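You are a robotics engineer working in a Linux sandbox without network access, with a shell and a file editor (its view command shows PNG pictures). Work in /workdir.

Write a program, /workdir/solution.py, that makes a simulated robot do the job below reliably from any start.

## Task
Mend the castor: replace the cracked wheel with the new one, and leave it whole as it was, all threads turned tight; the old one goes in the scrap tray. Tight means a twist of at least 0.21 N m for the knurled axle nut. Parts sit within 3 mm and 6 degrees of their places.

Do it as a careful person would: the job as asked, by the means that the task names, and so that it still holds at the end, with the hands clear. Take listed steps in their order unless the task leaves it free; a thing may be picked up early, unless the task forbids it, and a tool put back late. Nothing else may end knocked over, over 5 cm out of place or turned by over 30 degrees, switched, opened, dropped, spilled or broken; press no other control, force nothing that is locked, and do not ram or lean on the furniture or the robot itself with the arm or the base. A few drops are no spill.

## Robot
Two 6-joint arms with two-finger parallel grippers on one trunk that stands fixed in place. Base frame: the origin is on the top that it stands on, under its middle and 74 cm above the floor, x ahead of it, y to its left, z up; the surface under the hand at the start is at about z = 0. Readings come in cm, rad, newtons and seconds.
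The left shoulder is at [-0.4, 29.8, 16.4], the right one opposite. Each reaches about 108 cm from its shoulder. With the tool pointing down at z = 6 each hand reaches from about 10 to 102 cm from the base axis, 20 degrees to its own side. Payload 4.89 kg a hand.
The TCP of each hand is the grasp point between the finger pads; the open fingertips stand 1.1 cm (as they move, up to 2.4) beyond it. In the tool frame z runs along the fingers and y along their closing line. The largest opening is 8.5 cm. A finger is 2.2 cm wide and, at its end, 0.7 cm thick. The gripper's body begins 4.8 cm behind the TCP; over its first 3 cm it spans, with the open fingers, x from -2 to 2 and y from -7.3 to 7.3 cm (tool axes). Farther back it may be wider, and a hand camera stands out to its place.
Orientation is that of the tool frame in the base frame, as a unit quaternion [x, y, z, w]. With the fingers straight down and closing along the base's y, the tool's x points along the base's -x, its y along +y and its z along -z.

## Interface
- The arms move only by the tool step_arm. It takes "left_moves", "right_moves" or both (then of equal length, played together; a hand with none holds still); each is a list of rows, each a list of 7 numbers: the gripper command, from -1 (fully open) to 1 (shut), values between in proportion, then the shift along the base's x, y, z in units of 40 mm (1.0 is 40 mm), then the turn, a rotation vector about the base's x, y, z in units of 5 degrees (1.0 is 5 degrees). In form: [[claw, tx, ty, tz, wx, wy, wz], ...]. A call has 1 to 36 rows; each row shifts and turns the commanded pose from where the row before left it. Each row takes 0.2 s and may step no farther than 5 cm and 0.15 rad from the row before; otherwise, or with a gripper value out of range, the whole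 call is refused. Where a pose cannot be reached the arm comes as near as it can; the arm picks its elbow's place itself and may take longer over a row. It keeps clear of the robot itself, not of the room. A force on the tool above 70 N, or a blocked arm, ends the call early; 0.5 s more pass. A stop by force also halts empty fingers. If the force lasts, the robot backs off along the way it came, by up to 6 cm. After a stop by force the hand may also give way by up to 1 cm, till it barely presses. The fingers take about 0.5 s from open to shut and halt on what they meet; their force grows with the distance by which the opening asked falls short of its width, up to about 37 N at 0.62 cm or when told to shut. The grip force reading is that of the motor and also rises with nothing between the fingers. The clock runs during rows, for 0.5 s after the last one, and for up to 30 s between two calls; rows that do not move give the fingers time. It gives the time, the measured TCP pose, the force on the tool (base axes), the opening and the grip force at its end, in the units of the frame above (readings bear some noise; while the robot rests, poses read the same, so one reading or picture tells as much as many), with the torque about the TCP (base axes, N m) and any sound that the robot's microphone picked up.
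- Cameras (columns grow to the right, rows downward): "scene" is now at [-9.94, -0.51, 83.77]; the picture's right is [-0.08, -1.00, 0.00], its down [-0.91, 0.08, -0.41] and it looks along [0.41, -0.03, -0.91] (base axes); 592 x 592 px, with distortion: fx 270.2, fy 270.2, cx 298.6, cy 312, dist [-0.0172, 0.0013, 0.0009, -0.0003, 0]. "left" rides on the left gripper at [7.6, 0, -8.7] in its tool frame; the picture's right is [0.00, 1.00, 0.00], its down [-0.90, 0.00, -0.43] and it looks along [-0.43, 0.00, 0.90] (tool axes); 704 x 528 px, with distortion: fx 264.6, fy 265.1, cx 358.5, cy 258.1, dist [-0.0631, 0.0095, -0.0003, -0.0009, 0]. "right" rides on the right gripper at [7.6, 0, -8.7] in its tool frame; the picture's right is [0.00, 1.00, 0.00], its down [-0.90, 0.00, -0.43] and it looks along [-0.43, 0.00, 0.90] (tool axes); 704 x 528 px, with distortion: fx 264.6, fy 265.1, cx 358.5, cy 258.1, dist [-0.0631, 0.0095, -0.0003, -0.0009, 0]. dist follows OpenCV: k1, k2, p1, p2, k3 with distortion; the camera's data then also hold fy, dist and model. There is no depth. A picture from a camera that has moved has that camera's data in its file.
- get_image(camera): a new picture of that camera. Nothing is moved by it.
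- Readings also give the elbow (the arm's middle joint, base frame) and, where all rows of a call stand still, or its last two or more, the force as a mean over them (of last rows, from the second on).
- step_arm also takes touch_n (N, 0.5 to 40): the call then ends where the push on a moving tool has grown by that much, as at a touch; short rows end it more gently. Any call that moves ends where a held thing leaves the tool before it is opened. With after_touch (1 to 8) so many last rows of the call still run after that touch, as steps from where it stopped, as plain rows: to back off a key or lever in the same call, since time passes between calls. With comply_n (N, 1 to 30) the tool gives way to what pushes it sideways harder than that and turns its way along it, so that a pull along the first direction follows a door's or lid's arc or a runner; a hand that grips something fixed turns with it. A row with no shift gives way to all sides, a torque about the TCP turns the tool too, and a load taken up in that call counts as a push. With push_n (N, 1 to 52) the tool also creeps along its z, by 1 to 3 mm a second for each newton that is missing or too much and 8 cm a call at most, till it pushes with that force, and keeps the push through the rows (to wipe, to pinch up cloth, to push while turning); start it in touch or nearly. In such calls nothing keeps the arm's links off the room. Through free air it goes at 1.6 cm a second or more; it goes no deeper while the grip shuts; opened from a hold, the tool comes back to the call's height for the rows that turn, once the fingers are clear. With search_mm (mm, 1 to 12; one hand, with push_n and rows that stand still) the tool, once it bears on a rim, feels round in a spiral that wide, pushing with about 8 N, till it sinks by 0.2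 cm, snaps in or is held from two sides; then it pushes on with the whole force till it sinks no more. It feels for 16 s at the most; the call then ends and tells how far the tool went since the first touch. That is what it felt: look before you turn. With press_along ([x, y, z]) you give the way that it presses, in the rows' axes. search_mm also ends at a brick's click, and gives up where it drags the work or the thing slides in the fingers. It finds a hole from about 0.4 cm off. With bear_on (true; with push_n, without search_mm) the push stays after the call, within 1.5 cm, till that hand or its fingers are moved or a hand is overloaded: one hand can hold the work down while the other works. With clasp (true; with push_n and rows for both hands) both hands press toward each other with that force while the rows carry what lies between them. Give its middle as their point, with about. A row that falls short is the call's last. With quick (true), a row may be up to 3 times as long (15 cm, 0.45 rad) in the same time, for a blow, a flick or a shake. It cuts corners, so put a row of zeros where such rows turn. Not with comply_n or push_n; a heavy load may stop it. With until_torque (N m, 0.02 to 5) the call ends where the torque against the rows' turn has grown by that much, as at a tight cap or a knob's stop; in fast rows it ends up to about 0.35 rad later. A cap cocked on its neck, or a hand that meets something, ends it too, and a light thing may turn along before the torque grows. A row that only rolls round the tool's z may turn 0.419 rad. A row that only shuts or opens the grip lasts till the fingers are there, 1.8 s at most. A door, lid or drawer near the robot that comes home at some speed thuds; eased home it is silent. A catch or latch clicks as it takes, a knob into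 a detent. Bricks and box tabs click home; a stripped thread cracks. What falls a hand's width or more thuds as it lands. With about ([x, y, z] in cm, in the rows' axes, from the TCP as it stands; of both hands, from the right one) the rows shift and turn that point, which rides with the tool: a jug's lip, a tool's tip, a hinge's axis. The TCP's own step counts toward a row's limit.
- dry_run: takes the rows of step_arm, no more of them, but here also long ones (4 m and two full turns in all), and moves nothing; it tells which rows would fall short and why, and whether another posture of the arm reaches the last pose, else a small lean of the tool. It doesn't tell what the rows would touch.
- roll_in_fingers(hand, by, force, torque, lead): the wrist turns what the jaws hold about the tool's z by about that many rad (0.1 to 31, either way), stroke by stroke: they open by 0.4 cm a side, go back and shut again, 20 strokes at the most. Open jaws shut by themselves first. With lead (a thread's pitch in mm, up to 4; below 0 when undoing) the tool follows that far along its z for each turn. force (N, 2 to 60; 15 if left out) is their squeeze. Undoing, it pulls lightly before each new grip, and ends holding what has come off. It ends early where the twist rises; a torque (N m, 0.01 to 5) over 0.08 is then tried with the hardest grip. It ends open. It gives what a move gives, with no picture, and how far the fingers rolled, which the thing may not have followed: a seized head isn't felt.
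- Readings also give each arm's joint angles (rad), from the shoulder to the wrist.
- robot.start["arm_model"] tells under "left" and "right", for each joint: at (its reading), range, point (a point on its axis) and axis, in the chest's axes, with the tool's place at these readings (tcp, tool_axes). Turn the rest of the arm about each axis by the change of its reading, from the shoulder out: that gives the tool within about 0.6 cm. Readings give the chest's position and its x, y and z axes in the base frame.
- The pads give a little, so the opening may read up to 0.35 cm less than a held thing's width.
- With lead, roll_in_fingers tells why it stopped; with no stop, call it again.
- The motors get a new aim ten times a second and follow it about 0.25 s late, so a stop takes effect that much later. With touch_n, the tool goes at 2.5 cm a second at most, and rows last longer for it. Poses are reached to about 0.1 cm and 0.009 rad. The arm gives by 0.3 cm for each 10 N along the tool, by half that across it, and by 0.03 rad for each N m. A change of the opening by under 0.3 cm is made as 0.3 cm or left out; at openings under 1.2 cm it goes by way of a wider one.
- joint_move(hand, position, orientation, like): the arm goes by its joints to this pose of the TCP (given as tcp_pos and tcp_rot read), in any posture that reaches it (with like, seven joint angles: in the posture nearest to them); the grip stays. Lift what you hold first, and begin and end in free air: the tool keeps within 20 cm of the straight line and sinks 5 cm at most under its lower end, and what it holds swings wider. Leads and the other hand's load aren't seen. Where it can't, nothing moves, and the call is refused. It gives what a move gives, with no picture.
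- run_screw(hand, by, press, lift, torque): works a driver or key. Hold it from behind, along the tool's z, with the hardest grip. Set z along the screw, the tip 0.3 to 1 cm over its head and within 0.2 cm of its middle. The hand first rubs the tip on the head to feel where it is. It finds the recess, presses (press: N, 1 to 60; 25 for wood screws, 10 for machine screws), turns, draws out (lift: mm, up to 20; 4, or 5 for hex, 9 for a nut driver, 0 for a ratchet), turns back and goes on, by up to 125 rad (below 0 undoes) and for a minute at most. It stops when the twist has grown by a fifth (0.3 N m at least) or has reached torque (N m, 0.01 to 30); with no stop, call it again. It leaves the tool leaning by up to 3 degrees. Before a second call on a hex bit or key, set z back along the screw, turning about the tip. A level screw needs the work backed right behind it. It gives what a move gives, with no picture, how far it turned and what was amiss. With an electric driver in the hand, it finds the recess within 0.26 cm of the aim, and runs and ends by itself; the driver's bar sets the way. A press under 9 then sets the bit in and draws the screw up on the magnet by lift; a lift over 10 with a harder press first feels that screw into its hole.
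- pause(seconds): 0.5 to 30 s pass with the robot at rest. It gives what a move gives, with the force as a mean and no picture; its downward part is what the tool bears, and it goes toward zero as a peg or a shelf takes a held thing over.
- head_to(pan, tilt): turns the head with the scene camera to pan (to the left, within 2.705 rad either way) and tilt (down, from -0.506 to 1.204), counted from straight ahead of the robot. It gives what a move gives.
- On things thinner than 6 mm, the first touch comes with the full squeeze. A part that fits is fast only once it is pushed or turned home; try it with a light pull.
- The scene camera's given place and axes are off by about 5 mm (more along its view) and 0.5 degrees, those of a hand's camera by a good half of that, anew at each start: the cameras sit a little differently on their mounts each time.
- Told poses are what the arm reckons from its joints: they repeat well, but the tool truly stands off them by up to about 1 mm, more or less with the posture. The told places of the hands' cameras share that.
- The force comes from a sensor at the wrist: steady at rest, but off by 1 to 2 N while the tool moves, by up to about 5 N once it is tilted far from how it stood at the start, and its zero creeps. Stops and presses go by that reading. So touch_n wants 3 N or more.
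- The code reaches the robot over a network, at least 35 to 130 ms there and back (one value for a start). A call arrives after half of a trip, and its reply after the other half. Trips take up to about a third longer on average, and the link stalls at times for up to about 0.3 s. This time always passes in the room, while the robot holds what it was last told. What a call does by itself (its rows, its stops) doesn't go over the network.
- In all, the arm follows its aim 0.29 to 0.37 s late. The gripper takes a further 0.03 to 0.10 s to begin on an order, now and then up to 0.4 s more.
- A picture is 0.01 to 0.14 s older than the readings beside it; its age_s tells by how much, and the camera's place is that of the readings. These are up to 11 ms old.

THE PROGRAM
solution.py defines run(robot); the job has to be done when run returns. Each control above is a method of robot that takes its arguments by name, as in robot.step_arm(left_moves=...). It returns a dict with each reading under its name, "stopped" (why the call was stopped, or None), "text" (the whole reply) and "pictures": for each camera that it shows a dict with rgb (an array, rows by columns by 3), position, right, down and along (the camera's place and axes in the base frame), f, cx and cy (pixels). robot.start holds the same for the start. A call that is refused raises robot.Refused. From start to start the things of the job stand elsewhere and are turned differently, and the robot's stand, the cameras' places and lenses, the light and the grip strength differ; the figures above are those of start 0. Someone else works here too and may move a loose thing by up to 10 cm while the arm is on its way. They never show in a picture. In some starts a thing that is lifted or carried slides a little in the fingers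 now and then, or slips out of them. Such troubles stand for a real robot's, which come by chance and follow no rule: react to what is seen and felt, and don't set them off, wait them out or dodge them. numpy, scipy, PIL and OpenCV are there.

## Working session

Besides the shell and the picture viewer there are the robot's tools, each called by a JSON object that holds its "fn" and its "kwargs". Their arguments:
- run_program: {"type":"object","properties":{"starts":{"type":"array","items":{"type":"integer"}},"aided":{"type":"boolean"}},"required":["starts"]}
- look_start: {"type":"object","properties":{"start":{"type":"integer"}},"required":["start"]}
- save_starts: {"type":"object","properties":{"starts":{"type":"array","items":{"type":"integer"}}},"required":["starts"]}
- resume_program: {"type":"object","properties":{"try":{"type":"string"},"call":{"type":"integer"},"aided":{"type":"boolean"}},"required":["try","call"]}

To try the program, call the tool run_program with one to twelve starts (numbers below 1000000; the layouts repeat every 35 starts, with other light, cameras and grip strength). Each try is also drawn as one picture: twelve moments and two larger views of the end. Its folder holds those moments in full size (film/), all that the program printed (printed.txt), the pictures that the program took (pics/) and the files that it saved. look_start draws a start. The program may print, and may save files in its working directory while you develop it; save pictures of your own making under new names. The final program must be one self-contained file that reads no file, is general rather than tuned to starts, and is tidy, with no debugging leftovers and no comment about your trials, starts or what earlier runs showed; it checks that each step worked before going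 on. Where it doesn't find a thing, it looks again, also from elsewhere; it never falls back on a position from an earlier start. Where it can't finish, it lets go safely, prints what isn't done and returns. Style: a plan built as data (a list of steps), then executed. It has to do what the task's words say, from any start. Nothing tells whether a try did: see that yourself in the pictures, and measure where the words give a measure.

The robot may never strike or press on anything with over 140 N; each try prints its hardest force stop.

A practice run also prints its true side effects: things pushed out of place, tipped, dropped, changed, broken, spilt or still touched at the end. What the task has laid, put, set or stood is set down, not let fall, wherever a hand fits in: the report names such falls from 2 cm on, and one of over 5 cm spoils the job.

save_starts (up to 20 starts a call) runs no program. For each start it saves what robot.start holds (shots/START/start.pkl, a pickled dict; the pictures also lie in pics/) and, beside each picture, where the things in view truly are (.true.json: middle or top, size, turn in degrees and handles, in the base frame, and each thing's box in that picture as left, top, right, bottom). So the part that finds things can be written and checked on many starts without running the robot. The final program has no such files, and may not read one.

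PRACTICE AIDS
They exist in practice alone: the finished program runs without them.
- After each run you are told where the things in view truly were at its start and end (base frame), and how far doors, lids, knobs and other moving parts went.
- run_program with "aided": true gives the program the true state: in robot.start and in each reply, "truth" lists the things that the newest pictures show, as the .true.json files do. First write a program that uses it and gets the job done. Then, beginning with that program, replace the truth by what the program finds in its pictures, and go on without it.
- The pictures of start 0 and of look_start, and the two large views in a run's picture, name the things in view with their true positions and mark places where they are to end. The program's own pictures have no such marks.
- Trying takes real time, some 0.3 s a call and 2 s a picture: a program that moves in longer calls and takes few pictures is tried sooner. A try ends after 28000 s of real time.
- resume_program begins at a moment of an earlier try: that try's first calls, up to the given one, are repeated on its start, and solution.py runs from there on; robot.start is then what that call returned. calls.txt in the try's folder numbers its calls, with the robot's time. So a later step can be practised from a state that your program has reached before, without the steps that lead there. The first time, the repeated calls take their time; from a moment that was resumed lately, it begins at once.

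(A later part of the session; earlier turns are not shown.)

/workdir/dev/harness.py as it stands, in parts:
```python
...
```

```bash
    Step("find the new wheel and the scrap tray", Job.survey),
    Step("measure the castor", Job.measure_castor),
    *[Step(f"take off the {name}", Job.lay_aside, name) for name in ["nut", *ABOVE_THE_WHEEL]],
    Step("put the cracked wheel in the scrap tray", Job.scrap, "cracked wheel"),
    *[Step(f"fit the {name}", Job.fit, name) for name in ["new wheel", *ABOVE_THE_WHEEL[::-1]]],
    Step("screw on the nut", Job.screw_on, "nut"),
    Step("tighten the nut", Job.tighten, "nut"),
    Step("lift the hand clear", Job.withdraw),
]

TRIES = 8


def carry_out(job, step):
    """Tries a step until it works; tells whether it did."""
    for attempt in range(TRIES):
        try:
            if attempt and job.arm:
                job.recover()
            step.action(job, *([job.parts[step.part]] if step.part else []))
            return True
        except (Trouble, job.robot.Refused) as trouble:
            print(f"Trouble in the step '{step.words}': {trouble}")
    return False


def run(robot):
    job = Job(robot)
    for index, step in enumerate(PLAN):
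        if not carry_out(job, step):
            if job.arm:
                carry_out(job, Step("let go safely", lambda job: (job.recover(), job.withdraw())))
            print("Not done:", "; ".join(step.words for step in PLAN[index:]))
            return
    print("The castor is mended.")
E
python3 - <<'E'
def sub(f,a,b):
    s=open(f).read(); assert a in s,(f,a); open(f,'w').write(s.replace(a,b,1))
G='/workdir/src/10_geometry.py'
sub(G,'import itertools\nfrom dataclasses import dataclass\n','import functools\nimport itertools\nfrom dataclasses import dataclass\nfrom typing import Callable\n')
sub(G,'def hand_points','@functools.cache\ndef hand_points')
open('/workdir/src/20_shapes.py','a').write('\n\nMAST, FRAME = mast_shape(), frame_shape()\n')
E
cat > dev/harness.py <<'E'


# ================================================================ dev harness
import pickle, time, traceback, os, builtins
np.set_printoptions(precision=3, suppress=True, linewidth=220)
_LOG=[]
def log(*a):
    if not _LOG: _LOG.append(open('log.txt','w'))
    builtins.print(*a,file=_LOG[0],flush=True)
def print(*a):
    log('>>>',*a); builtins.print(' '.join(map(str,a))[:130])
class Spy:
    """Logs each call."""
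    def __init__(s, robot): s.r=robot; s.start=robot.start; s.n=0; s.Refused=robot.Refused; s.side='right'; s.shots=[]; s.tag=''; s.last=robot.start; s.truth={}
    def __getattr__(s, name):
        if name.startswith('__'): raise AttributeError(name)
        f=getattr(s.r,name)
        def call(**kw):
            s.n+=1
            L=f(**kw)
            for k in kw:
                if k.endswith('_moves'): s.side=k[:-6]
            h=s.side
            for t in L.get('truth') or []: s.truth[t['name']]=t
            if name=='get_image':
                c=kw['camera']; pic=dict(L['pictures'][c]); hh=c if c!='scene' else h
                pic['rgb']=np.asarray(pic['rgb'])[:,:,:3].astype(np.uint8)
                s.shots.append(dict(tag=f'{s.n} {s.tag}',cam=c,pic=pic,p=s.last[hh+'_tcp_pos'],q=s.last[hh+'_tcp_rot'],opening=s.last[hh+'_opening'],truth=L.get('truth')))
                log(f'  #{s.n} image {c} (shot {len(s.shots)-1})')
            elif name=='dry_run':
                if 'every row is in reach' not in L['text']: log(f'  #{s.n} dry',L['text'][:200].replace('\n',' '))
            else:
                s.last=L
                T=pose(L[h+'_tcp_pos'],Rotation.from_quat(L[h+'_tcp_rot']).as_rotvec())@Arm.FLIP
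                extra=[l[:150] for l in L['text'].split('\n') if l and not l.startswith(('stops so','stopped','t:','left','right','chest','head','truth'))]
                opts={k:v for k,v in kw.items() if not k.endswith('_moves')}
                if name!='pause': log(f"  #{s.n} t{L['t']:.0f} {h[0]}{len(kw.get(h+'_moves',[]))}",opts or '',L[h+'_tcp_pos'],f'y{yaw_of(T):.3f} t{tilt_of(T):.3f} F',L[h+'_ft_force'],'Tz',L[h+'_torque'][2],'o',L[h+'_opening'],(L['stopped'] or '').split('): ')[-1][:40],extra or '')
            return L
        return call
_align=align
def align(shape,views,placing,spread,*a,**k):
    first=placing(np.zeros(len(spread))); w,q=_align(shape,views,placing,spread,*a,**k); d=inverse(first)@w
    log('     align',w[:3,3],f'yaw {yaw_of(w):.3f} tilt {tilt_of(w):.3f} agree {q:.2f} change',d[:3,3],turn_of(d))
    return w,q
_search=search
def search(*a,**k):
    f=_search(*a,**k); log('     search',[(round(m,2),np.round(w[:2,3],1).tolist()) for m,w in f]); return f
_colour_fit=colour_fit
def colour_fit(*a,**k):
    f=_colour_fit(*a,**k); log(f'     colours {f:.2f}'); return f
def freeze(o,seen):
    if isinstance(o,Spy): return ('robot',)
    if type(o).__name__ in ('Job','Arm','Table','Part','Shape'):
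        if id(o) in seen: return ('ref',id(o))
        seen[id(o)]=1
        return ('obj',id(o),type(o).__name__,{k:freeze(v,seen) for k,v in o.__dict__.items() if k not in('first_views','state')})
    if isinstance(o,dict): return ('dict',{k:freeze(v,seen) for k,v in o.items()})
    if isinstance(o,list): return ('list',[freeze(v,seen) for v in o])
    if isinstance(o,tuple): return ('tuple',[freeze(v,seen) for v in o])
    return ('raw',o.copy() if isinstance(o,np.ndarray) else o)
def thaw(f,spy,seen):
    k=f[0]
    if k=='robot': return spy
    if k=='ref': return seen[f[1]]
    if k=='obj':
        o=object.__new__(globals()[f[2]]); seen[f[1]]=o
        for a,v in f[3].items(): o.__dict__[a]=thaw(v,spy,seen)
        if f[2]=='Arm': o.state=spy.start
        if f[2]=='Job':
            for n,p in make_parts().items():
                p.place,p.where=o.parts[n].place,o.parts[n].where
                o.parts[n].__dict__.update(p.__dict__)
        return o
    if k=='dict': return {a:thaw(v,spy,seen) for a,v in f[1].items()}
    if k=='list': return [thaw(v,spy,seen) for v in f[1]]
    if k=='tuple': return tuple(thaw(v,spy,seen) for v in f[1])
    return f[1]
def tr(spy,*names):
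    for n,t in spy.truth.items():
        if any(k in n for k in names): log('     TRUTH',n,t.get('centre') or t.get('top'),'yaw',t.get('yaw'),'tilt',t.get('tilt'),t.get('foot_top_z'))
STATES={}; CUR=[0]
def mark(job,what):
    spy=job.robot; log('STATE',what,'after call',spy.n); STATES[spy.n]=(CUR[0],what,freeze(job,{}))
def wrap_method(name,before=None,after=None):
    f=getattr(Job,name)
    def g(job,*a,**k):
        if before: before(job,*a)
        try: return f(job,*a,**k)
        finally:
            if after: after(job,*a)
    setattr(Job,name,g)
def _held(job,*a):
    if job.held: off=job.held.grip@job.in_hand; log('     in hand',off[:3,3],turn_of(off)); tr(job.robot,job.held.name)
def _found(job,part,*a):
    tr(job.robot,part.name); t=[t for n,t in job.robot.truth.items() if part.name in n]
    print('inspect',part.name,part.place,np.round(carry(part.where,(0,0,part.height/2)),1),f'{np.degrees(tilt_of(part.where)):.0f}','true',t and (t[0]['centre'],t[0]['tilt']))
wrap_method('check_hold',after=_held); wrap_method('check_lies',after=lambda j,p,*a:tr(j.robot,p.name))
wrap_method('recover',before=lambda j:mark(j,'recover')); wrap_method('inspect',before=lambda j,*a:mark(j,'inspect'),after=_found)
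_carry_out=carry_out
def carry_out(job,step):
    if step in PLAN: CUR[0]=PLAN.index(step)
    job.robot.tag=step.words; mark(job,f'STEP {CUR[0]} {step.words}')
    return _carry_out(job,step)
def resumed(robot,run,call):
    import glob
    spy=Spy(robot); i,what,f=pickle.load(open(glob.glob(f'/workdir/runs/{run}*/states.pkl')[0],'rb'))[call]
    job=thaw(f,spy,{}); spy.side=job.arm.side; spy.n=call
    job.arm.rest()
    for a in job.arms.values(): a.state=job.arm.state
    return spy,job,i,what
def dump(spy):
    pickle.dump(spy.shots,open('shots.pkl','wb')); pickle.dump(STATES,open('states.pkl','wb'))
_run=run
def run(robot):
    spy=Spy(robot)
    try: _run(spy)
    except Exception: log(traceback.format_exc()); builtins.print(traceback.format_exc()[-500:])
    finally: dump(spy)
E
echo > dev/none.py
python3 - <<'E'
s=open('/workdir/dev/util.py').read()
s=s.replace("def job_of(run,step=None):","def job_of(run,call=None):").replace("return thaw(st[max(st) if step is None else step][1],S,{})","return thaw(st[max(st) if call is None else call][-1],S,{})")
open('/workdir/dev/util.py','w').write(s)
E
./build.sh dev/none.py; python3 -m pyflakes solution.py 2>&1 | head
cat > dev/d3.py <<'E'
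from util import *
job=job_of('015_start16',17); S=shots('015_start16')
class R:
    def dry_run(s,**k): return dict(text='every row is in reach')
a=job.arm; a.robot=R(); a.state={'right_opening':3.8,'right_tcp_pos':S[-1]['p'],'right_tcp_rot':S[-1]['q']}
part=job.parts['cracked wheel']; t=time.time()
spots = [(job.tray.where @ level(x, y, 0.4) @ part.grip)[:3, 3] for x, y in itertools.product((0, -1.3, 1.3), repeat=2)]
for yaw in job.yaws_at(spots[0])[:21:3]: print(round(yaw,2),job.gap([level(*spots[0],yaw)],5.1))
h=job.best_pose([level(*spot, yaw) for spot in spots for yaw in job.yaws_at(spot)[:21:3]],part.width + PLAY, wanted=1.5); print(h,time.time()-t,len(hand_points(5.1)))
for n in ('new wheel','fork plate','brake block','washer','nut'):
    t=time.time(); p=job.parts[n]; h=job.best_grip(p); print(n,(inverse(p.where)@h)[:3,3],p.grip[:3,3],yaw_of(h),time.time()-t)
t=time.time(); print(job.free_places(part)[0][:3,3],time.time()-t,job.hand_for(job.castor))
for n,i in (('nut',14),('washer',18),('fork plate',24),('brake block',36)):
    t=time.time(); p=job.parts[n]; v=mkview(S[i],arm=a); th=job.things(but=p)
    w=find_fallen(p,[v],resting_spots(p.where,14,th),th); print(n,S[i]['tag'],p.where[:3,3],None if w is None else (w[:3,3],tilt_of(w)),time.time()-t)
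E
cd dev; python3 d3.py
```

```text
1525 solution.py
python3.13: No module named pyflakes
0.75 1.681323988514809
1.15 1.3432375550049371
0.15 2.7995939957247007
1.75 1.6082455596301282
-0.45 2.668760823396552
2.35 2.8528511898952176
-1.05 2.6802288839141104
[[ 0.729 -0.685  0.     5.208]
 [ 0.685  0.729  0.    16.207]
 [ 0.     0.     1.     4.768]
 [ 0.     0.     0.     1.   ]] 0.33674120903015137 4464
new wheel [0.    0.    4.368] [0.    0.    4.368] 0.8759850125134719 0.09604811668395996
fork plate [4.2   0.    2.475] [4.2   0.    2.475] 0.7816410703008375 0.1791534423828125
brake block [-3.55   0.     2.685] [-3.55   0.     2.685] 0.7768474853479788 0.17683672904968262
washer [0.    0.    2.427] [0.    0.    2.427] 0.773782718412419 0.11588215827941895
nut [-0.     0.     2.626] [0.    0.    2.626] 0.7535785882278345 0.1154325008392334
[-11. -18.   0.] 0.1739673614501953 [[  0.711  -0.703   0.     24.759]
 [  0.703   0.711   0.    -12.053]
 [  0.      0.      1.      4.406]
 [  0.      0.      0.      1.   ]]
nut 98 lay_aside nut [ 32.883 -29.955   0.   ] (array([ 32.871, -29.93 ,  -0.102]), np.float64(0.022448004837754984)) 0.9372782707214355
washer 123 lay_aside washer [ 39.038 -35.976   0.   ] (array([ 39.173, -35.82 ,  -0.1  ]), np.float64(0.4425951219512091)) 1.0351428985595703
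fork plate 154 lay_aside fork plate [  3.991 -14.919   0.   ] (array([  4.024, -14.868,  -0.372]), np.float64(0.032772623097404474)) 1.90736985206604
brake block 226 lay_aside brake block [ 37.353 -19.613   0.   ] (array([ 37.384, -19.584,  -0.083]), np.float64(0.007053204863197358)) 1.2995820045471191
```

{"fn": "run_program", "kwargs": {"starts": [0,7,16,3,26,1], "aided": true}}

```text
start 0: the program ran to its end; ended at 923 s after 1796 calls; force stops 0; side effects: none; picture: runs/016_start0/film.png
truly, at the start (base frame, cm): new wheel middle [55.9, -29.0, 1.4], turned -50.0 degrees; brake block middle [29.1, -14.7, 6.0], turned -45.0 degrees; outer wheel middle [28.3, -15.6, 7.7], turned -45.0 degrees; thread guard middle [28.3, -15.6, 8.8], turned -45.0 degrees; fork plate middle [31.0, -12.8, 10.2], turned -45.0 degrees; thick washer middle [28.3, -15.6, 10.4], turned -45.0 degrees; knurled axle nut middle [28.3, -15.6, 11.4], turned -45.0 degrees; cracked wheel middle [28.3, -15.6, 4.3], turned -45.0 degrees; scrap tray top [8.1, 13.1, 0.4], turned -45.0 degrees; leaflet middle [50.8, 2.6, 13.3], turned -48.0 degrees
truly, at the end (base frame, cm): new wheel middle [55.9, -29.0, 1.4], turned -50.0 degrees; brake block middle [18.3, -10.8, 1.0], turned -45.0 degrees; outer wheel middle [35.1, -48.1, 1.4], turned -45.0 degrees; thread guard middle [45.0, -40.1, 0.5], turned -34.0 degrees; fork plate middle [20.8, 1.8, 0.8], turned -44.0 degrees; thick washer middle [35.1, -36.0, 0.3], turned 45.0 degrees; knurled axle nut middle [41.1, -30.1, 0.8], turned 46.0 degrees; cracked wheel middle [8.5, 13.1, 1.8], turned -81.0 degrees; scrap tray top [8.1, 13.1, 0.4], turned -45.0 degrees; scrap tray middle [8.1, 13.1, 2.0], turned -45.0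 degrees
Trouble in the step 'take off the nut': stopped in row 1 (right hand): the held thing left the tool; the commanded pose is now the
inspect nut axle [ 28.2 -15.6  12.1] 0 true ([28.3, -15.6, 12.2], 0)
Trouble in the step 'fit the new wheel': the hand can't get at the new wheel
Trouble in the step 'fit the new wheel': the hand can't get at the new wheel
Trouble in the step 'fit the new wheel': the hand can't get at the new wheel
Trouble in the step 'fit the new wheel': the hand can't get at the new wheel
Trouble in the step 'fit the new wheel': the hand can't get at the new wheel
Trouble in the step 'fit the new wheel': the hand can't get at the new wheel
Trouble in the step 'fit the new wheel': the hand can't get at the new wheel
Trouble in the step 'fit the new wheel': the hand can't get at the new wheel
Trouble in the step 'let go safely': the arm fell short of its aim
Trouble in the step 'let go safely': the arm fell short of its aim
Trouble in the step 'let go safely': the arm fell short of its aim
Trouble in the step 'let go safely': the arm fell short of its aim
Trouble in the step 'let go safely': the arm fell short of its aim
Trouble in the step 'let go safely': the arm fell short of its aim
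Trouble in the step 'let go safely': the arm fell short of its aim
Trouble in the step 'let go safely': the arm fell short of its aim
Not done: fit the new wheel; fit the brake block; fit the outer wheel; fit the thread guard; fit the fork plate; fit the washer; s

start 7: the program ran to its end; ended at 596 s after 420 calls; force stops 0; side effects: none; picture: runs/016_start7/film.png
truly, at the start (base frame, cm): new wheel middle [17.4, 4.3, 1.4], turned 24.0 degrees; outer wheel middle [26.9, 14.1, 7.7], turned -135.0 degrees; thread guard middle [26.9, 14.1, 8.8], turned -135.0 degrees; fork plate middle [29.6, 11.4, 10.2], turned -135.0 degrees; knurled axle nut middle [26.9, 14.1, 11.4], turned -135.0 degrees; cracked wheel middle [26.9, 14.1, 4.3], turned -135.0 degrees; scrap tray top [55.5, 34.3, 0.4], turned -135.0 degrees; leaflet middle [52.8, -3.7, 13.3], turned -138.0 degrees; scrap tray middle [55.5, 34.3, 2.0], turned -135.0 degrees
truly, at the end (base frame, cm): new wheel middle [26.9, 14.1, 4.3], turned 148.0 degrees; brake block middle [23.9, -3.1, 1.0], turned -135.0 degrees; outer wheel middle [7.0, -18.1, 1.4], turned -134.0 degrees; thread guard middle [37.0, 42.0, 0.5], turned -135.0 degrees; fork plate middle [18.7, -11.7, 0.8], turned -135.0 degrees; thick washer middle [35.0, 32.0, 0.3], turned 135.0 degrees; knurled axle nut middle [43.1, 23.9, 0.8], turned -82.0 degrees; cracked wheel middle [55.7, 34.0, 1.8], turned -133.0 degrees; leaflet middle [52.8, -3.7, 13.3], turned -138.0 degrees
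Trouble in the step 'take off the outer wheel': stopped in row 3 (left hand): the held thing left the tool; the commanded pose is 
inspect outer wheel table [  7.  -18.    1.4] 0 true ([7.0, -18.1, 1.4], 0)
Trouble in the step 'fit the brake block': the brake block didn't go down the axle
Trouble in the step 'fit the brake block': the brake block didn't go down the axle
Trouble in the step 'fit the brake block': the brake block didn't go down the axle
Trouble in the step 'fit the brake block': the brake block has slid in the fingers
Trouble in the step 'fit the brake block': the brake block didn't go down the axle
Trouble in the step 'fit the brake block': the brake block didn't go down the axle
Trouble in the step 'fit the brake block': the brake block didn't go down the axle
Trouble in the step 'fit the brake block': the brake block didn't go down the axle
Not done: fit the brake block; fit the outer wheel; fit the thread guard; fit the fork plate; fit the washer; screw on the nut; ti

start 16: the program ran to its end; ended at 868 s after 1900 calls; force stops 0; side effects: none; picture: runs/016_start16/film.png
truly, at the start (base frame, cm): new wheel middle [45.0, -25.6, 1.4], turned 71.0 degrees; brake block middle [25.6, -11.2, 6.0], turned -45.0 degrees; outer wheel middle [24.7, -12.0, 7.7], turned -45.0 degrees; thread guard middle [24.7, -12.0, 8.8], turned -45.0 degrees; fork plate middle [27.5, -9.3, 10.2], turned -45.0 degrees; thick washer middle [24.7, -12.0, 10.4], turned -45.0 degrees; knurled axle nut middle [24.7, -12.0, 11.4], turned -45.0 degrees; cracked wheel middle [24.7, -12.0, 4.3], turned -45.0 degrees; scrap tray top [4.6, 16.6, 0.4], turned -45.0 degrees; leaflet middle [41.4, 9.0, 13.3], turned -33.0 degrees
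truly, at the end (base frame, cm): new wheel middle [45.0, -25.6, 1.4], turned 71.0 degrees; brake block middle [36.1, -18.9, 1.0], turned -45.0 degrees; outer wheel middle [61.0, -22.1, 1.4], turned -45.0 degrees; thread guard middle [34.8, -44.1, 0.5], turned -45.0 degrees; fork plate middle [-11.4, -18.4, 0.8], turned -45.0 degrees; thick washer middle [39.0, -36.1, 0.3], turned 45.0 degrees; knurled axle nut middle [32.9, -30.1, 0.8], turned 38.0 degrees; cracked wheel middle [5.5, 15.7, 1.8], turned -81.0 degrees; scrap tray top [4.6, 16.7, 0.4], turned -45.0 degrees; scrap tray middle [4.6, 16.7, 2.0], turned -45.0 degrees; leaflet middle [41.4, 9.0, 13.3], turned -33.0 degrees
Trouble in the step 'fit the new wheel': the hand can't get at the new wheel
Trouble in the step 'fit the new wheel': the hand can't get at the new wheel
Trouble in the step 'fit the new wheel': the hand can't get at the new wheel
Trouble in the step 'fit the new wheel': the hand can't get at the new wheel
Trouble in the step 'fit the new wheel': the hand can't get at the new wheel
Trouble in the step 'fit the new wheel': the hand can't get at the new wheel
Trouble in the step 'fit the new wheel': the hand can't get at the new wheel
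Trouble in the step 'fit the new wheel': the hand can't get at the new wheel
Not done: fit the new wheel; fit the brake block; fit the outer wheel; fit the thread guard; fit the fork plate; fit the washer; s

start 3: the program ran to its end; ended at 548 s after 385 calls; force stops 0; side effects: none; picture: runs/016_start3/film.png
truly, at the start (base frame, cm): new wheel middle [44.2, -13.0, 1.4], turned -147.0 degrees; brake block middle [29.1, -14.7, 6.0], turned -45.0 degrees; outer wheel middle [28.3, -15.6, 7.7], turned -45.0 degrees; thread guard middle [28.3, -15.6, 8.8], turned -45.0 degrees; fork plate middle [31.0, -12.8, 10.2], turned -45.0 degrees; thick washer middle [28.3, -15.6, 10.4], turned -45.0 degrees; knurled axle nut middle [28.3, -15.6, 11.4], turned -45.0 degrees; cracked wheel middle [28.3, -15.6, 4.3], turned -45.0 degrees; scrap tray top [8.1, 13.1, 0.4], turned -45.0 degrees; leaflet middle [50.5, 8.3, 13.3], turned -44.0 degrees
truly, at the end (base frame, cm): new wheel middle [28.3, -15.5, 4.3], turned 134.0 degrees; brake block middle [18.1, -11.0, 1.0], turned -45.0 degrees; outer wheel middle [51.1, -38.1, 1.4], turned -45.0 degrees; thread guard middle [51.0, -24.1, 0.5], turned -36.0 degrees; fork plate middle [22.8, 3.7, 0.8], turned -45.0 degrees; thick washer middle [35.1, -36.0, 0.3], turned 45.0 degrees; knurled axle nut middle [41.1, -30.1, 0.8], turned 45.0 degrees; cracked wheel middle [8.4, 13.3, 1.8], turned -85.0 degrees; scrap tray top [8.1, 13.1, 0.4], turned -45.0 degrees; scrap tray middle [8.1, 13.1, 2.0], turned -45.0 degrees
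Trouble in the step 'fit the brake block': the brake block didn't go down the axle
Trouble in the step 'fit the brake block': the brake block didn't go down the axle
Trouble in the step 'fit the brake block': the brake block didn't go down the axle
Trouble in the step 'fit the brake block': the brake block didn't go down the axle
Trouble in the step 'fit the brake block': the brake block didn't go down the axle
Trouble in the step 'fit the brake block': the brake block didn't go down the axle
Trouble in the step 'fit the brake block': the brake block didn't go down the axle
Trouble in the step 'fit the brake block': the brake block didn't go down the axle
Not done: fit the brake block; fit the outer wheel; fit the thread guard; fit the fork plate; fit the washer; screw on the nut; ti

start 26: the program ran to its end; ended at 573 s after 920 calls; force stops 0; side effects: none; picture: runs/016_start26/film.png
truly, at the start (base frame, cm): new wheel middle [10.8, -8.2, 1.4], turned -118.0 degrees; brake block middle [27.7, 13.3, 6.0], turned -135.0 degrees; outer wheel middle [26.9, 14.1, 7.7], turned -135.0 degrees; thread guard middle [26.9, 14.1, 8.8], turned -135.0 degrees; fork plate middle [29.6, 11.4, 10.2], turned -135.0 degrees; thick washer middle [26.9, 14.1, 10.4], turned -135.0 degrees; knurled axle nut middle [26.9, 14.1, 11.4], turned -135.0 degrees; cracked wheel middle [26.9, 14.1, 4.3], turned -135.0 degrees; scrap tray top [55.5, 34.3, 0.4], turned -135.0 degrees; leaflet middle [52.1, -1.1, 13.3], turned -130.0 degrees; scrap tray middle [55.5, 34.3, 2.0], turned -135.0 degrees
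truly, at the end (base frame, cm): new wheel middle [10.8, -8.2, 1.4], turned -118.0 degrees; brake block middle [34.1, 23.0, 1.0], turned -135.0 degrees; outer wheel middle [22.9, -21.9, 1.4], turned -140.0 degrees; thread guard middle [23.0, -3.8, 0.5], turned -135.0 degrees; fork plate middle [34.7, 44.4, 0.8], turned -135.0 degrees; thick washer middle [35.0, 32.1, 0.3], turned 135.0 degrees; knurled axle nut middle [43.0, 24.2, 0.8], turned -73.0 degrees; cracked wheel middle [55.7, 34.3, 1.8], turned -141.0 degrees; scrap tray top [55.5, 34.3, 0.4], turned -135.0 degrees; scrap tray middle [55.5, 34.3, 2.0], turned -135.0 degrees; leaflet middle [52.1, -1.1, 13.3], turned -130.0 degrees
Trouble in the step 'fit the new wheel': the hand can't get at the new wheel
Trouble in the step 'fit the new wheel': the hand can't get at the new wheel
Trouble in the step 'fit the new wheel': the hand can't get at the new wheel
Trouble in the step 'fit the new wheel': the hand can't get at the new wheel
Trouble in the step 'fit the new wheel': the hand can't get at the new wheel
Trouble in the step 'fit the new wheel': the hand can't get at the new wheel
Trouble in the step 'fit the new wheel': the hand can't get at the new wheel
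Trouble in the step 'fit the new wheel': the hand can't get at the new wheel
Not done: fit the new wheel; fit the brake block; fit the outer wheel; fit the thread guard; fit the fork plate; fit the washer; s

start 1: the program ran to its end; ended at 633 s after 474 calls; force stops 0; side effects: castor brake is still touched; picture: runs/016_start1/film.png
truly, at the start (base frame, cm): new wheel middle [61.9, -32.1, 1.4], turned -77.0 degrees; brake block middle [29.1, -14.7, 6.0], turned -45.0 degrees; outer wheel middle [28.3, -15.6, 7.7], turned -45.0 degrees; thread guard middle [28.3, -15.6, 8.8], turned -45.0 degrees; fork plate middle [31.0, -12.8, 10.2], turned -45.0 degrees; knurled axle nut middle [28.3, -15.6, 11.4], turned -45.0 degrees; cracked wheel middle [28.3, -15.6, 4.3], turned -45.0 degrees; scrap tray top [8.1, 13.1, 0.4], turned -45.0 degrees; leaflet middle [52.7, 2.7, 13.3], turned -49.0 degrees
truly, at the end (base frame, cm): new wheel middle [61.9, -32.1, 1.4], turned -77.0 degrees; brake block middle [21.0, -7.9, 10.1], turned -44.0 degrees; outer wheel middle [44.9, -42.2, 1.4], turned -45.0 degrees; thread guard middle [22.9, 3.7, 0.5], turned -52.0 degrees; fork plate middle [44.6, -20.4, 0.8], turned -45.0 degrees; thick washer middle [34.8, -36.2, 0.3], turned 45.0 degrees; knurled axle nut middle [40.9, -30.2, 0.8], turned 45.0 degrees; cracked wheel middle [28.3, -15.6, 4.3], turned -45.0 degrees; scrap tray top [8.1, 13.1, 0.4], turned -45.0 degrees; scrap tray middle [8.1, 13.1, 2.0], turned -45.0 degrees; leaflet middle [52.7, 2.7, 13.3], turned -49.0 degrees
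Trouble in the step 'take off the brake block': the brake block didn't come to stand where it should
Trouble in the step 'take off the brake block': the brake block didn't come to stand where it should
Trouble in the step 'take off the brake block': the brake block didn't come to stand where it should
Trouble in the step 'take off the brake block': the brake block didn't come to stand where it should
Trouble in the step 'take off the brake block': the brake block didn't come to stand where it should
Trouble in the step 'take off the brake block': the brake block didn't come to stand where it should
Trouble in the step 'take off the brake block': the brake block didn't come to stand where it should
Trouble in the step 'take off the brake block': the brake block didn't come to stand where it should
Trouble in the step 'let go safely': the brake block didn't come to stand where it should
Trouble in the step 'let go safely': the brake block didn't come to stand where it should
Trouble in the step 'let go safely': the brake block didn't come to stand where it should
Trouble in the step 'let go safely': the brake block didn't come to stand where it should
Trouble in the step 'let go safely': the brake block didn't come to stand where it should
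Trouble in the step 'let go safely': the brake block didn't come to stand where it should
Trouble in the step 'let go safely': the brake block didn't come to stand where it should
Trouble in the step 'let go safely': the brake block didn't come to stand where it should
Not done: take off the brake block; put the cracked wheel in the scrap tray; fit the new wheel; fit the brake block; fit the outer
```

```bash
cd /workdir; ls -la --time-style=full-iso runs/016*/ | grep -E "log.txt|solution"; for s in 0 16 26; do echo == $s; awk '/STEP 10 /{p=1} p' runs/016_start$s/log.txt | cut -c1-260 | grep -v "align\|colours\|search" | awk 'NR<6 || (/STEP 11/{q=1} q && n++<9)' 2>/dev/null; done; python3 - <<'E'
for s in (0,16,26):
    L=open(f'/workdir/runs/016_start{s}/log.txt').read().split('\n')
    i=[k for k,l in enumerate(L) if 'STEP 11' in l][0]
    print('==',s); print('\n'.join(l[:250] for l in L[i-16:i+5] if 'align' not in l and 'colours' not in l))
E
```

```text
-rw-r--r--  1 agent agent   346114 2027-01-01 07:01:15.551654346 +0000 log.txt
-rw-r--r--  1 agent agent    71425 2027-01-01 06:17:07.770413051 +0000 solution.py
-rw-r--r--  1 agent agent    55829 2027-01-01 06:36:12.229854253 +0000 log.txt
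-rw-r--r--  1 agent agent    71425 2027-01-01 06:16:58.233653470 +0000 solution.py
-rw-r--r--  1 agent agent   373242 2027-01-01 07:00:02.850724014 +0000 log.txt
-rw-r--r--  1 agent agent    71425 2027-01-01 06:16:57.492268855 +0000 solution.py
-rw-r--r--  1 agent agent   145405 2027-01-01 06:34:24.407243018 +0000 log.txt
-rw-r--r--  1 agent agent    71425 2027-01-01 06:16:57.122435124 +0000 solution.py
-rw-r--r--  1 agent agent    48318 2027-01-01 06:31:42.614139178 +0000 log.txt
-rw-r--r--  1 agent agent    71425 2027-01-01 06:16:58.549066120 +0000 solution.py
-rw-r--r--  1 agent agent    51859 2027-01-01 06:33:12.241845648 +0000 log.txt
-rw-r--r--  1 agent agent    71425 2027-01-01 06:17:09.193776702 +0000 solution.py
== 0
== 16
== 26
== 0
  #272 t421 r2  [8.42, 13.04, 10.48] y0.096 t0.002 F [0.5, 0.4, 0.3] Tz -0.01 o 3.8  
  #273 t424 r10 {'touch_n': 4.0} [8.42, 13.03, 5.73] y0.096 t0.003 F [0.7, 0.6, 0.1] Tz 0.01 o 3.8  
  #274 t426 r13 {'touch_n': 4.0} [8.41, 13.02, 4.97] y0.096 t0.002 F [0.0, 0.7, 1.5] Tz 0.0 o 3.8 the force on the tool changed by as much 
  #275 t427 r2  [8.41, 13.01, 4.97] y0.096 t0.000 F [0.1, 1.1, 1.3] Tz 0.0 o 5.08  
  #276 t429 r4  [8.39, 12.97, 17.97] y0.096 t0.000 F [0.3, 0.4, 0.0] Tz -0.01 o 5.08  
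  #278 image right (shot 39)
     TRUTH cracked wheel [8.5, 13.1, 1.8] yaw -81.0 tilt 0 [0.4, 3.2]
STATE STEP 11 fit the new wheel after call 278
  #279 t432 r2  [8.39, 12.96, 17.99] y0.096 t0.000 F [0.3, 0.4, -0.2] Tz -0.01 o 5.08  
  #280 dry right hand would fall short: row 1, 2, 3, 4, 5, 6, 7, 8, 9, 10, 11, 12, 13, 14, 15, 16, 17, 18, 19, 20, 21, 22, 23 (row 1: the arm would meet the other arm; short by 1.0 cm and 0.0 rad; another postur
  #281 dry right hand would fall short: row 1, 2, 3, 4, 5, 6, 7, 8, 9, 10, 11, 12, 13, 14, 15, 16, 17, 18, 19, 20, 21, 22, 23 (row 1: the arm would meet the other arm; short by 1.0 cm and 0.0 rad; another postur
  #282 dry right hand would fall short: row 1, 2, 3, 4, 5, 6, 7, 8, 9, 10, 11, 12, 13, 14, 15, 16, 17, 18, 19, 20, 21, 22, 23, 24 (row 1: the arm would meet the other arm; short by 1.0 cm and 0.0 rad; another po
== 16
  #253 t388 r2  [5.63, 15.63, 10.34] y0.142 t0.006 F [0.0, 0.1, -0.1] Tz 0.02 o 3.81  
  #254 t390 r10 {'touch_n': 4.0} [5.58, 15.66, 5.59] y0.142 t0.006 F [-0.2, 0.1, 0.4] Tz 0.02 o 3.81  
  #255 t393 r13 {'touch_n': 4.0} [5.61, 15.69, 4.8] y0.142 t0.004 F [0.1, 0.4, 1.6] Tz -0.01 o 3.81 the force on the tool changed by as much 
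  #256 t394 r2  [5.61, 15.69, 4.8] y0.142 t0.006 F [0.2, -0.1, 0.9] Tz 0.0 o 5.09  
  #257 t396 r4  [5.6, 15.67, 18.03] y0.142 t0.004 F [-0.2, 0.0, -0.3] Tz 0.0 o 5.12  
  #259 image right (shot 36)
     TRUTH cracked wheel [5.5, 15.7, 1.8] yaw -81.0 tilt 0 [0.4, 3.2]
STATE STEP 11 fit the new wheel after call 259
  #260 t398 r2  [5.61, 15.68, 17.98] y0.142 t0.006 F [0.2, -0.2, -0.3] Tz 0.0 o 5.12  
  #261 dry right hand would fall short: row 3, 4, 5, 6, 7, 8, 9, 10, 11, 12, 13, 14, 15, 16, 17, 18, 19, 20, 21, 22 (row 3: the arm would meet the other arm; short by 3.3 cm and 0.035 rad; another posture of the
  #262 dry right hand would fall short: row 3, 4, 5, 6, 7, 8, 9, 10, 11, 12, 13, 14, 15, 16, 17, 18, 19, 20, 21 (row 3: the arm would meet the other arm; short by 3.7 cm and 0.035 rad; another posture of the arm
  #263 dry right hand would fall short: row 3, 4, 5, 6, 7, 8, 9, 10, 11, 12, 13, 14, 15, 16, 17, 18, 19, 20, 21, 22 (row 3: the arm would meet the other arm; short by 3.3 cm and 0.052 rad; another posture of the
== 26
  #249 t364 l2  [55.69, 34.31, 10.34] y-0.883 t0.004 F [-0.1, -0.5, -0.4] Tz 0.01 o 3.8  
  #250 t366 l10 {'touch_n': 4.0} [55.64, 34.28, 5.65] y-0.883 t0.004 F [-0.6, -0.4, 0.2] Tz 0.0 o 3.8  
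  #251 t368 l13 {'touch_n': 4.0} [55.7, 34.28, 4.82] y-0.883 t0.004 F [-0.1, -0.8, 0.8] Tz 0.03 o 3.8 the force on the tool changed by as much 
  #252 t370 l2  [55.7, 34.28, 4.82] y-0.883 t0.004 F [-0.3, -0.8, 0.7] Tz 0.04 o 5.11  
  #253 t371 l4  [55.62, 34.32, 18.02] y-0.883 t0.004 F [-0.6, -0.6, 0.1] Tz -0.01 o 5.11  
  #255 image left (shot 36)
     TRUTH cracked wheel [55.7, 34.3, 1.8] yaw -141.0 tilt 0 [0.4, 3.2]
STATE STEP 11 fit the new wheel after call 255
  #256 t374 l2  [55.64, 34.32, 18.0] y-0.883 t0.004 F [-0.3, -0.8, 0.1] Tz -0.01 o 5.11  
  #257 dry left hand would fall short: row 20, 21, 22 (row 20: the arm would meet the other arm; short by 2.0 cm and 0.087 rad; another posture of the arm reaches the last pose)
  #258 dry left hand would fall short: row 25, 26, 27 (row 25: the arm would meet the other arm; short by 2.7 cm and 0.105 rad; another posture of the arm reaches the last pose)
  #259 dry left hand would fall short: row 20, 21, 22 (row 20: the arm would meet the other arm; short by 1.9 cm and 0.087 rad; another posture of the arm reaches the last pose)
```

```bash
cd /workdir; python3 - <<'E'
L=open(f'/workdir/runs/016_start3/log.txt').read().split('\n')
i=[k for k,l in enumerate(L) if 'STEP 11' in l][0]
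print('\n'.join(l[:170] for l in L[i:i+105] if 'search' not in l and 'colours' not in l and 'image' not in l))
L=open(f'/workdir/runs/016_start1/log.txt').read().split('\n')
i=[k for k,l in enumerate(L) if '>>>' in l][0]
print('== 1'); print('\n'.join(l[:250] for l in L[i-16:i+1] if 'search' not in l and 'colours' not in l and 'image' not in l))
E
```

```text
STATE STEP 11 fit the new wheel after call 251
  #252 t372 r2  [8.38, 13.3, 18.0] y0.090 t0.003 F [1.1, -1.0, -1.9] Tz -0.01 o 5.12  
  #254 t378 r19  [43.92, -12.98, 17.97] y2.170 t0.006 F [1.4, 0.1, -1.1] Tz 0.01 o 5.12  
     align [ 44.133 -12.998   0.   ] yaw 0.000 tilt 0.000 agree 0.62 change [-0.323 -0.096  0.   ] [0. 0. 0.]
     align [58.398 -7.912  0.   ] yaw -0.000 tilt 0.000 agree 0.18 change [-0.459 -0.41   0.   ] [ 0.  0. -0.]
     align [48.817  1.096  0.   ] yaw 0.000 tilt 0.000 agree 0.25 change [0.761 0.798 0.   ] [0. 0. 0.]
     align [52.397 -2.842  0.   ] yaw -0.000 tilt 0.000 agree 0.18 change [0.14 1.06 0.  ] [ 0.  0. -0.]
     align [ 44.132 -12.998   0.   ] yaw -0.000 tilt 0.000 agree 0.61 change [ 0.276 -0.096  0.   ] [0. 0. 0.]
  #257 t381 r3  [44.17, -13.01, 8.34] y2.170 t0.004 F [1.5, -0.3, -0.5] Tz 0.02 o 5.12  
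     align [ 44.139 -13.025   0.   ] yaw 0.000 tilt 0.000 agree 0.66 change [ 0.006 -0.027  0.   ] [0. 0. 0.]
     align [57.322 -7.818  0.   ] yaw 0.000 tilt 0.000 agree 0.13 change [-0.011  0.38   0.   ] [0. 0. 0.]
     align [ 59.793 -23.976   0.   ] yaw 0.000 tilt 0.000 agree 0.01 change [ 0.06  -0.177  0.   ] [0. 0. 0.]
     align [ 44.139 -13.025   0.   ] yaw 0.000 tilt 0.000 agree 0.66 change [ 0.006 -0.027  0.   ] [ 0.  0. -0.]
  #260 t383 r1  [44.21, -13.01, 6.15] y2.170 t0.004 F [1.7, -1.0, -0.8] Tz 0.03 o 5.12  
  #261 t384 r1  [44.21, -13.01, 6.15] y2.170 t0.003 F [1.7, -1.1, -1.0] Tz 0.01 o 5.12  
  #262 t385 r1  [44.12, -13.09, 5.87] y2.177 t0.004 F [1.5, 0.6, -1.4] Tz 0.02 o 5.12  
  #263 t386 r1  [44.13, -13.01, 5.57] y2.174 t0.002 F [0.9, -0.8, -0.7] Tz 0.02 o 5.12  
  #264 t388 r4 {'touch_n': 4.0} [44.17, -12.99, 4.4] y2.174 t0.002 F [1.4, 0.2, -0.3] Tz 0.02 o 5.12  
  #265 t390 r2  [44.17, -12.99, 4.39] y2.174 t0.002 F [1.3, 0.1, 0.0] Tz 0.02 o 3.81  
  #266 t392 r7 {'touch_n': 12} [44.19, -13.03, 7.42] y2.174 t0.002 F [1.3, -0.7, -1.6] Tz 0.0 o 3.81  
  #267 t393 r3  [44.19, -13.0, 18.06] y2.174 t0.004 F [1.4, -0.9, -2.0] Tz 0.0 o 3.81  
     align [ 44.201 -13.009  13.613] yaw 2.174 tilt 0.001 agree 0.49 change [ 0.004 -0.042 -0.027] [-0.001 -0.    -0.   ]
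     align [ 44.27  -13.108  13.555] yaw 2.174 tilt 0.045 agree 0.41 change [ 0.264 -0.042 -0.074] [ 0.001 -0.105  0.   ]
     align [ 44.082 -12.806  13.775] yaw 2.174 tilt 0.098 agree 0.41 change [-0.112 -0.058  0.126] [-0.003  0.052 -0.   ]
     align [ 44.586 -13.562  13.551] yaw 2.175 tilt 0.343 agree 0.24 change [ 0.244 -0.045 -0.164] [-0.021 -0.007 -0.   ]
     align [ 43.702 -12.426  13.756] yaw 2.173 tilt 0.349 agree 0.26 change [-0.084  0.039 -0.005] [0.001 0.001 0.   ]
     align [ 44.748 -14.512  14.143] yaw 2.175 tilt 0.609 agree 0.17 change [-0.17   0.361 -0.028] [0.014 0.009 0.   ]
     align [ 43.265 -11.651  14.288] yaw 2.173 tilt 0.594 agree 0.24 change [ 0.341 -0.04   0.031] [0.    0.006 0.   ]
     align [ 44.985 -14.609  14.596] yaw 2.177 tilt 0.951 agree 0.33 change [0.085 0.222 0.147] [0.017 0.051 0.   ]
     align [ 43.013 -11.262  14.957] yaw 2.172 tilt 0.890 agree 0.21 change [ 0.42  -0.052  0.092] [0.004 0.01  0.   ]
     in hand [-0.004 -0.004 -0.049] [-0.001 -0.001 -0.   ]
     TRUTH new wheel [44.2, -13.0, 15.1] yaw -147.0 tilt 0 [13.7, 16.5]
  #270 t399 r16  [28.26, -15.57, 17.99] y0.784 t0.003 F [1.5, -0.3, -1.8] Tz 0.0 o 3.81  
     align [ 28.274 -15.58   13.593] yaw 0.786 tilt 0.006 agree 0.62 change [0.003 0.002 0.03 ] [-0.002  0.005 -0.   ]
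     in hand [-0.001 -0.002 -0.019] [-0.002  0.004 -0.   ]
     TRUTH new wheel [28.3, -15.6, 15.0] yaw 134.0 tilt 0 [13.6, 16.4]
  #273 t401 r1  [28.27, -15.58, 17.27] y0.786 t0.002 F [0.8, -0.1, -1.5] Tz 0.02 o 3.81  
  #274 t402 r1  [28.26, -15.58, 16.93] y0.786 t0.002 F [0.7, -1.1, -2.1] Tz 0.02 o 3.81  
  #275 t403 r1  [28.25, -15.49, 16.68] y0.786 t0.002 F [1.6, -1.2, -1.7] Tz 0.01 o 3.81  
  #276 t411 r36 {'touch_n': 6} [28.26, -15.5, 9.46] y0.792 t0.004 F [1.3, -0.5, -2.2] Tz 0.02 o 3.81  
  #277 t414 r14 {'touch_n': 6} [28.26, -15.51, 7.23] y0.792 t0.004 F [1.9, -0.4, -0.8] Tz 0.04 o 3.81 the force on the tool changed by as much 
  #278 t416 r2  [28.26, -15.51, 7.22] y0.792 t0.004 F [1.5, -0.1, -1.0] Tz 0.03 o 5.12  
  #279 t417 r3  [28.26, -15.52, 18.0] y0.792 t0.007 F [0.8, -0.1, -1.7] Tz -0.02 o 5.12  
     align [ 28.271 -15.505   2.9  ] yaw 0.788 tilt 0.000 agree 0.68 change [0.054 0.023 0.   ] [ 0.  0. -0.]
     TRUTH new wheel [28.3, -15.5, 4.3] yaw 134.0 tilt 0 [2.9, 5.7]
STATE STEP 12 fit the brake block after call 281
  #282 t419 r2  [28.27, -15.51, 17.98] y0.792 t0.004 F [1.0, 0.0, -1.9] Tz -0.01 o 5.5  
  #284 t421 r5  [14.95, -14.22, 17.98] y0.782 t0.006 F [1.5, -0.4, -1.2] Tz 0.0 o 5.5  
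     align [ 17.395 -11.66    0.   ] yaw 0.783 tilt 0.000 agree 0.65 change [-0.004  0.027  0.   ] [ 0.     0.    -0.002]
     align [ 16.761 -16.086   0.   ] yaw -1.272 tilt 0.000 agree 0.14 change [ 0.141 -0.283  0.   ] [0.    0.    0.037]
     align [ 12.691 -12.541   0.   ] yaw 2.690 tilt 0.000 agree 0.14 change [0.089 0.064 0.   ] [ 0.     0.    -0.059]
     align [16.605  0.371  0.   ] yaw -1.672 tilt 0.000 agree 0.04 change [0.128 0.045 0.   ] [0.    0.    0.029]
     align [ 17.395 -11.66    0.   ] yaw 0.783 tilt 0.000 agree 0.65 change [-0.005  0.027  0.   ] [0.    0.    0.002]
  #287 t424 r3  [14.87, -14.19, 6.75] y0.784 t0.003 F [1.8, -0.7, -0.6] Tz 0.03 o 5.5  
     align [ 17.416 -11.646   0.   ] yaw 0.779 tilt 0.000 agree 0.59 change [ 0.025 -0.005  0.   ] [ 0.     0.    -0.006]
     align [ 13.247 -12.073   0.   ] yaw 2.870 tilt 0.000 agree 0.09 change [-0.049 -0.02   0.   ] [ 0.    0.   -0.01]
     align [ 16.699 -16.299   0.   ] yaw -1.236 tilt 0.000 agree 0.12 change [-0.053 -0.272  0.   ] [0.    0.    0.073]
     align [11.078  1.495  0.   ] yaw -2.159 tilt 0.000 agree 0.06 change [-0.472 -0.292  0.   ] [ 0.     0.    -0.065]
     align [ 17.416 -11.646   0.   ] yaw 0.779 tilt 0.000 agree 0.60 change [ 0.024 -0.005  0.   ] [ 0.     0.    -0.004]
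  #290 t427 r1  [14.93, -14.18, 5.36] y0.775 t0.004 F [0.9, -0.6, -0.5] Tz 0.03 o 5.5  
  #291 t428 r1  [14.93, -14.17, 5.37] y0.775 t0.004 F [0.9, -0.5, -0.6] Tz 0.02 o 5.5  
  #292 t429 r1  [14.97, -14.15, 5.09] y0.781 t0.004 F [1.2, 0.0, -0.6] Tz 0.03 o 5.5  
  #293 t430 r1  [14.82, -14.15, 4.76] y0.781 t0.003 F [1.1, 0.1, -1.2] Tz 0.03 o 5.5  
  #294 t432 r7 {'touch_n': 4.0} [14.84, -14.12, 2.72] y0.781 t0.003 F [1.6, -0.8, -0.7] Tz 0.03 o 5.5  
  #295 t434 r2  [14.83, -14.12, 2.72] y0.781 t0.004 F [1.5, -0.6, -0.6] Tz 0.02 o 4.19  
  #296 t436 r7 {'touch_n': 12} [14.83, -14.14, 5.76] y0.781 t0.004 F [1.0, -0.8, -1.4] Tz 0.0 o 4.19  
  #297 t437 r4  [14.85, -14.15, 18.03] y0.781 t0.003 F [1.1, -0.5, -1.9] Tz 0.0 o 4.19  
     align [ 17.445 -11.586  15.126] yaw 0.771 tilt 0.008 agree 0.55 change [ 0.058  0.063 -0.171] [ 0.001  0.007 -0.009]
     align [ 17.398 -11.68   14.548] yaw 0.788 tilt 0.170 agree 0.35 change [ 0.222  0.031 -0.202] [-0.009  0.018  0.008]
     align [ 17.573 -11.553  15.646] yaw 0.776 tilt 0.128 agree 0.42 change [-0.009 -0.004 -0.197] [ 0.004  0.021 -0.003]
     align [ 17.101 -11.944  14.081] yaw 0.793 tilt 0.353 agree 0.32 change [0.228 0.052 0.001] [0.014 0.002 0.013]
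     align [ 17.481 -11.687  16.471] yaw 0.775 tilt 0.322 agree 0.31 change [-0.239 -0.036 -0.041] [-0.001  0.027 -0.005]
     align [ 16.51  -12.588  13.871] yaw 0.777 tilt 0.577 agree 0.27 change [-0.176  0.01   0.309] [ 0.006 -0.024 -0.001]
     align [ 17.856 -11.481  17.832] yaw 0.760 tilt 0.606 agree 0.43 change [ 0.44  -0.156  0.072] [ 0.002 -0.007 -0.017]
== 1
     align [ 27.406 -16.208  13.445] yaw 0.803 tilt 0.590 agree 0.27 change [0.267 0.122 0.143] [ 0.    -0.01   0.015]
     align [ 28.767 -15.34   17.645] yaw 0.792 tilt 0.574 agree 0.56 change [ 0.45  -0.226 -0.117] [0.001 0.026 0.005]
     align [ 26.213 -17.826  12.404] yaw 0.760 tilt 0.956 agree 0.83 change [ 0.01  -0.18  -0.883] [ 0.     0.056 -0.014]
     align [ 27.745 -16.181  17.943] yaw 0.810 tilt 0.904 agree 0.35 change [-0.726 -0.098 -0.02 ] [-0.002 -0.004  0.015]
     in hand [-3.04  -0.125 -2.91 ] [-0.003  0.955 -0.016]
     TRUTH brake block [29.1, -14.8, 16.3] yaw -45.0 tilt 1 [15.3, 17.4]
  #281 dry right hand would fall short: row 6 (row 6: the arm would meet the robot's body; short by 2.5 cm and 0.0 rad; no clear posture reaches the last pose from here; it does with the tool turned by [-0.175, 
  #283 t366 r10  [49.48, -27.48, 18.05] y0.795 t0.398 F [0.2, 0.5, -0.9] Tz -0.05 o 4.2  
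     align [ 51.257 -25.534  13.023] yaw 0.796 tilt 0.563 agree 0.69 change [ 0.036  0.156 -0.024] [0.008 0.002 0.01 ]
     in hand [-3.037  0.031 -2.956] [ 0.01   0.958 -0.01 ]
     TRUTH brake block [52.9, -23.9, 18.3] yaw -44.0 tilt 23 [15.1, 21.5]
  #288 t369 r1  [49.49, -27.56, 14.11] y0.788 t0.402 F [0.5, 0.8, -0.3] Tz -0.04 o 4.2  
  #289 t372 r10 {'touch_n': 4.0} [49.52, -27.57, 9.44] y0.790 t0.401 F [0.7, 0.6, 0.0] Tz -0.03 o 4.2  
  #290 t375 r13 {'touch_n': 4.0} [49.56, -27.56, 7.64] y0.791 t0.402 F [0.2, 0.6, 0.0] Tz -0.05 o 4.2  
>>> Trouble in the step 'take off the brake block': the brake block didn't come to stand where it should
```

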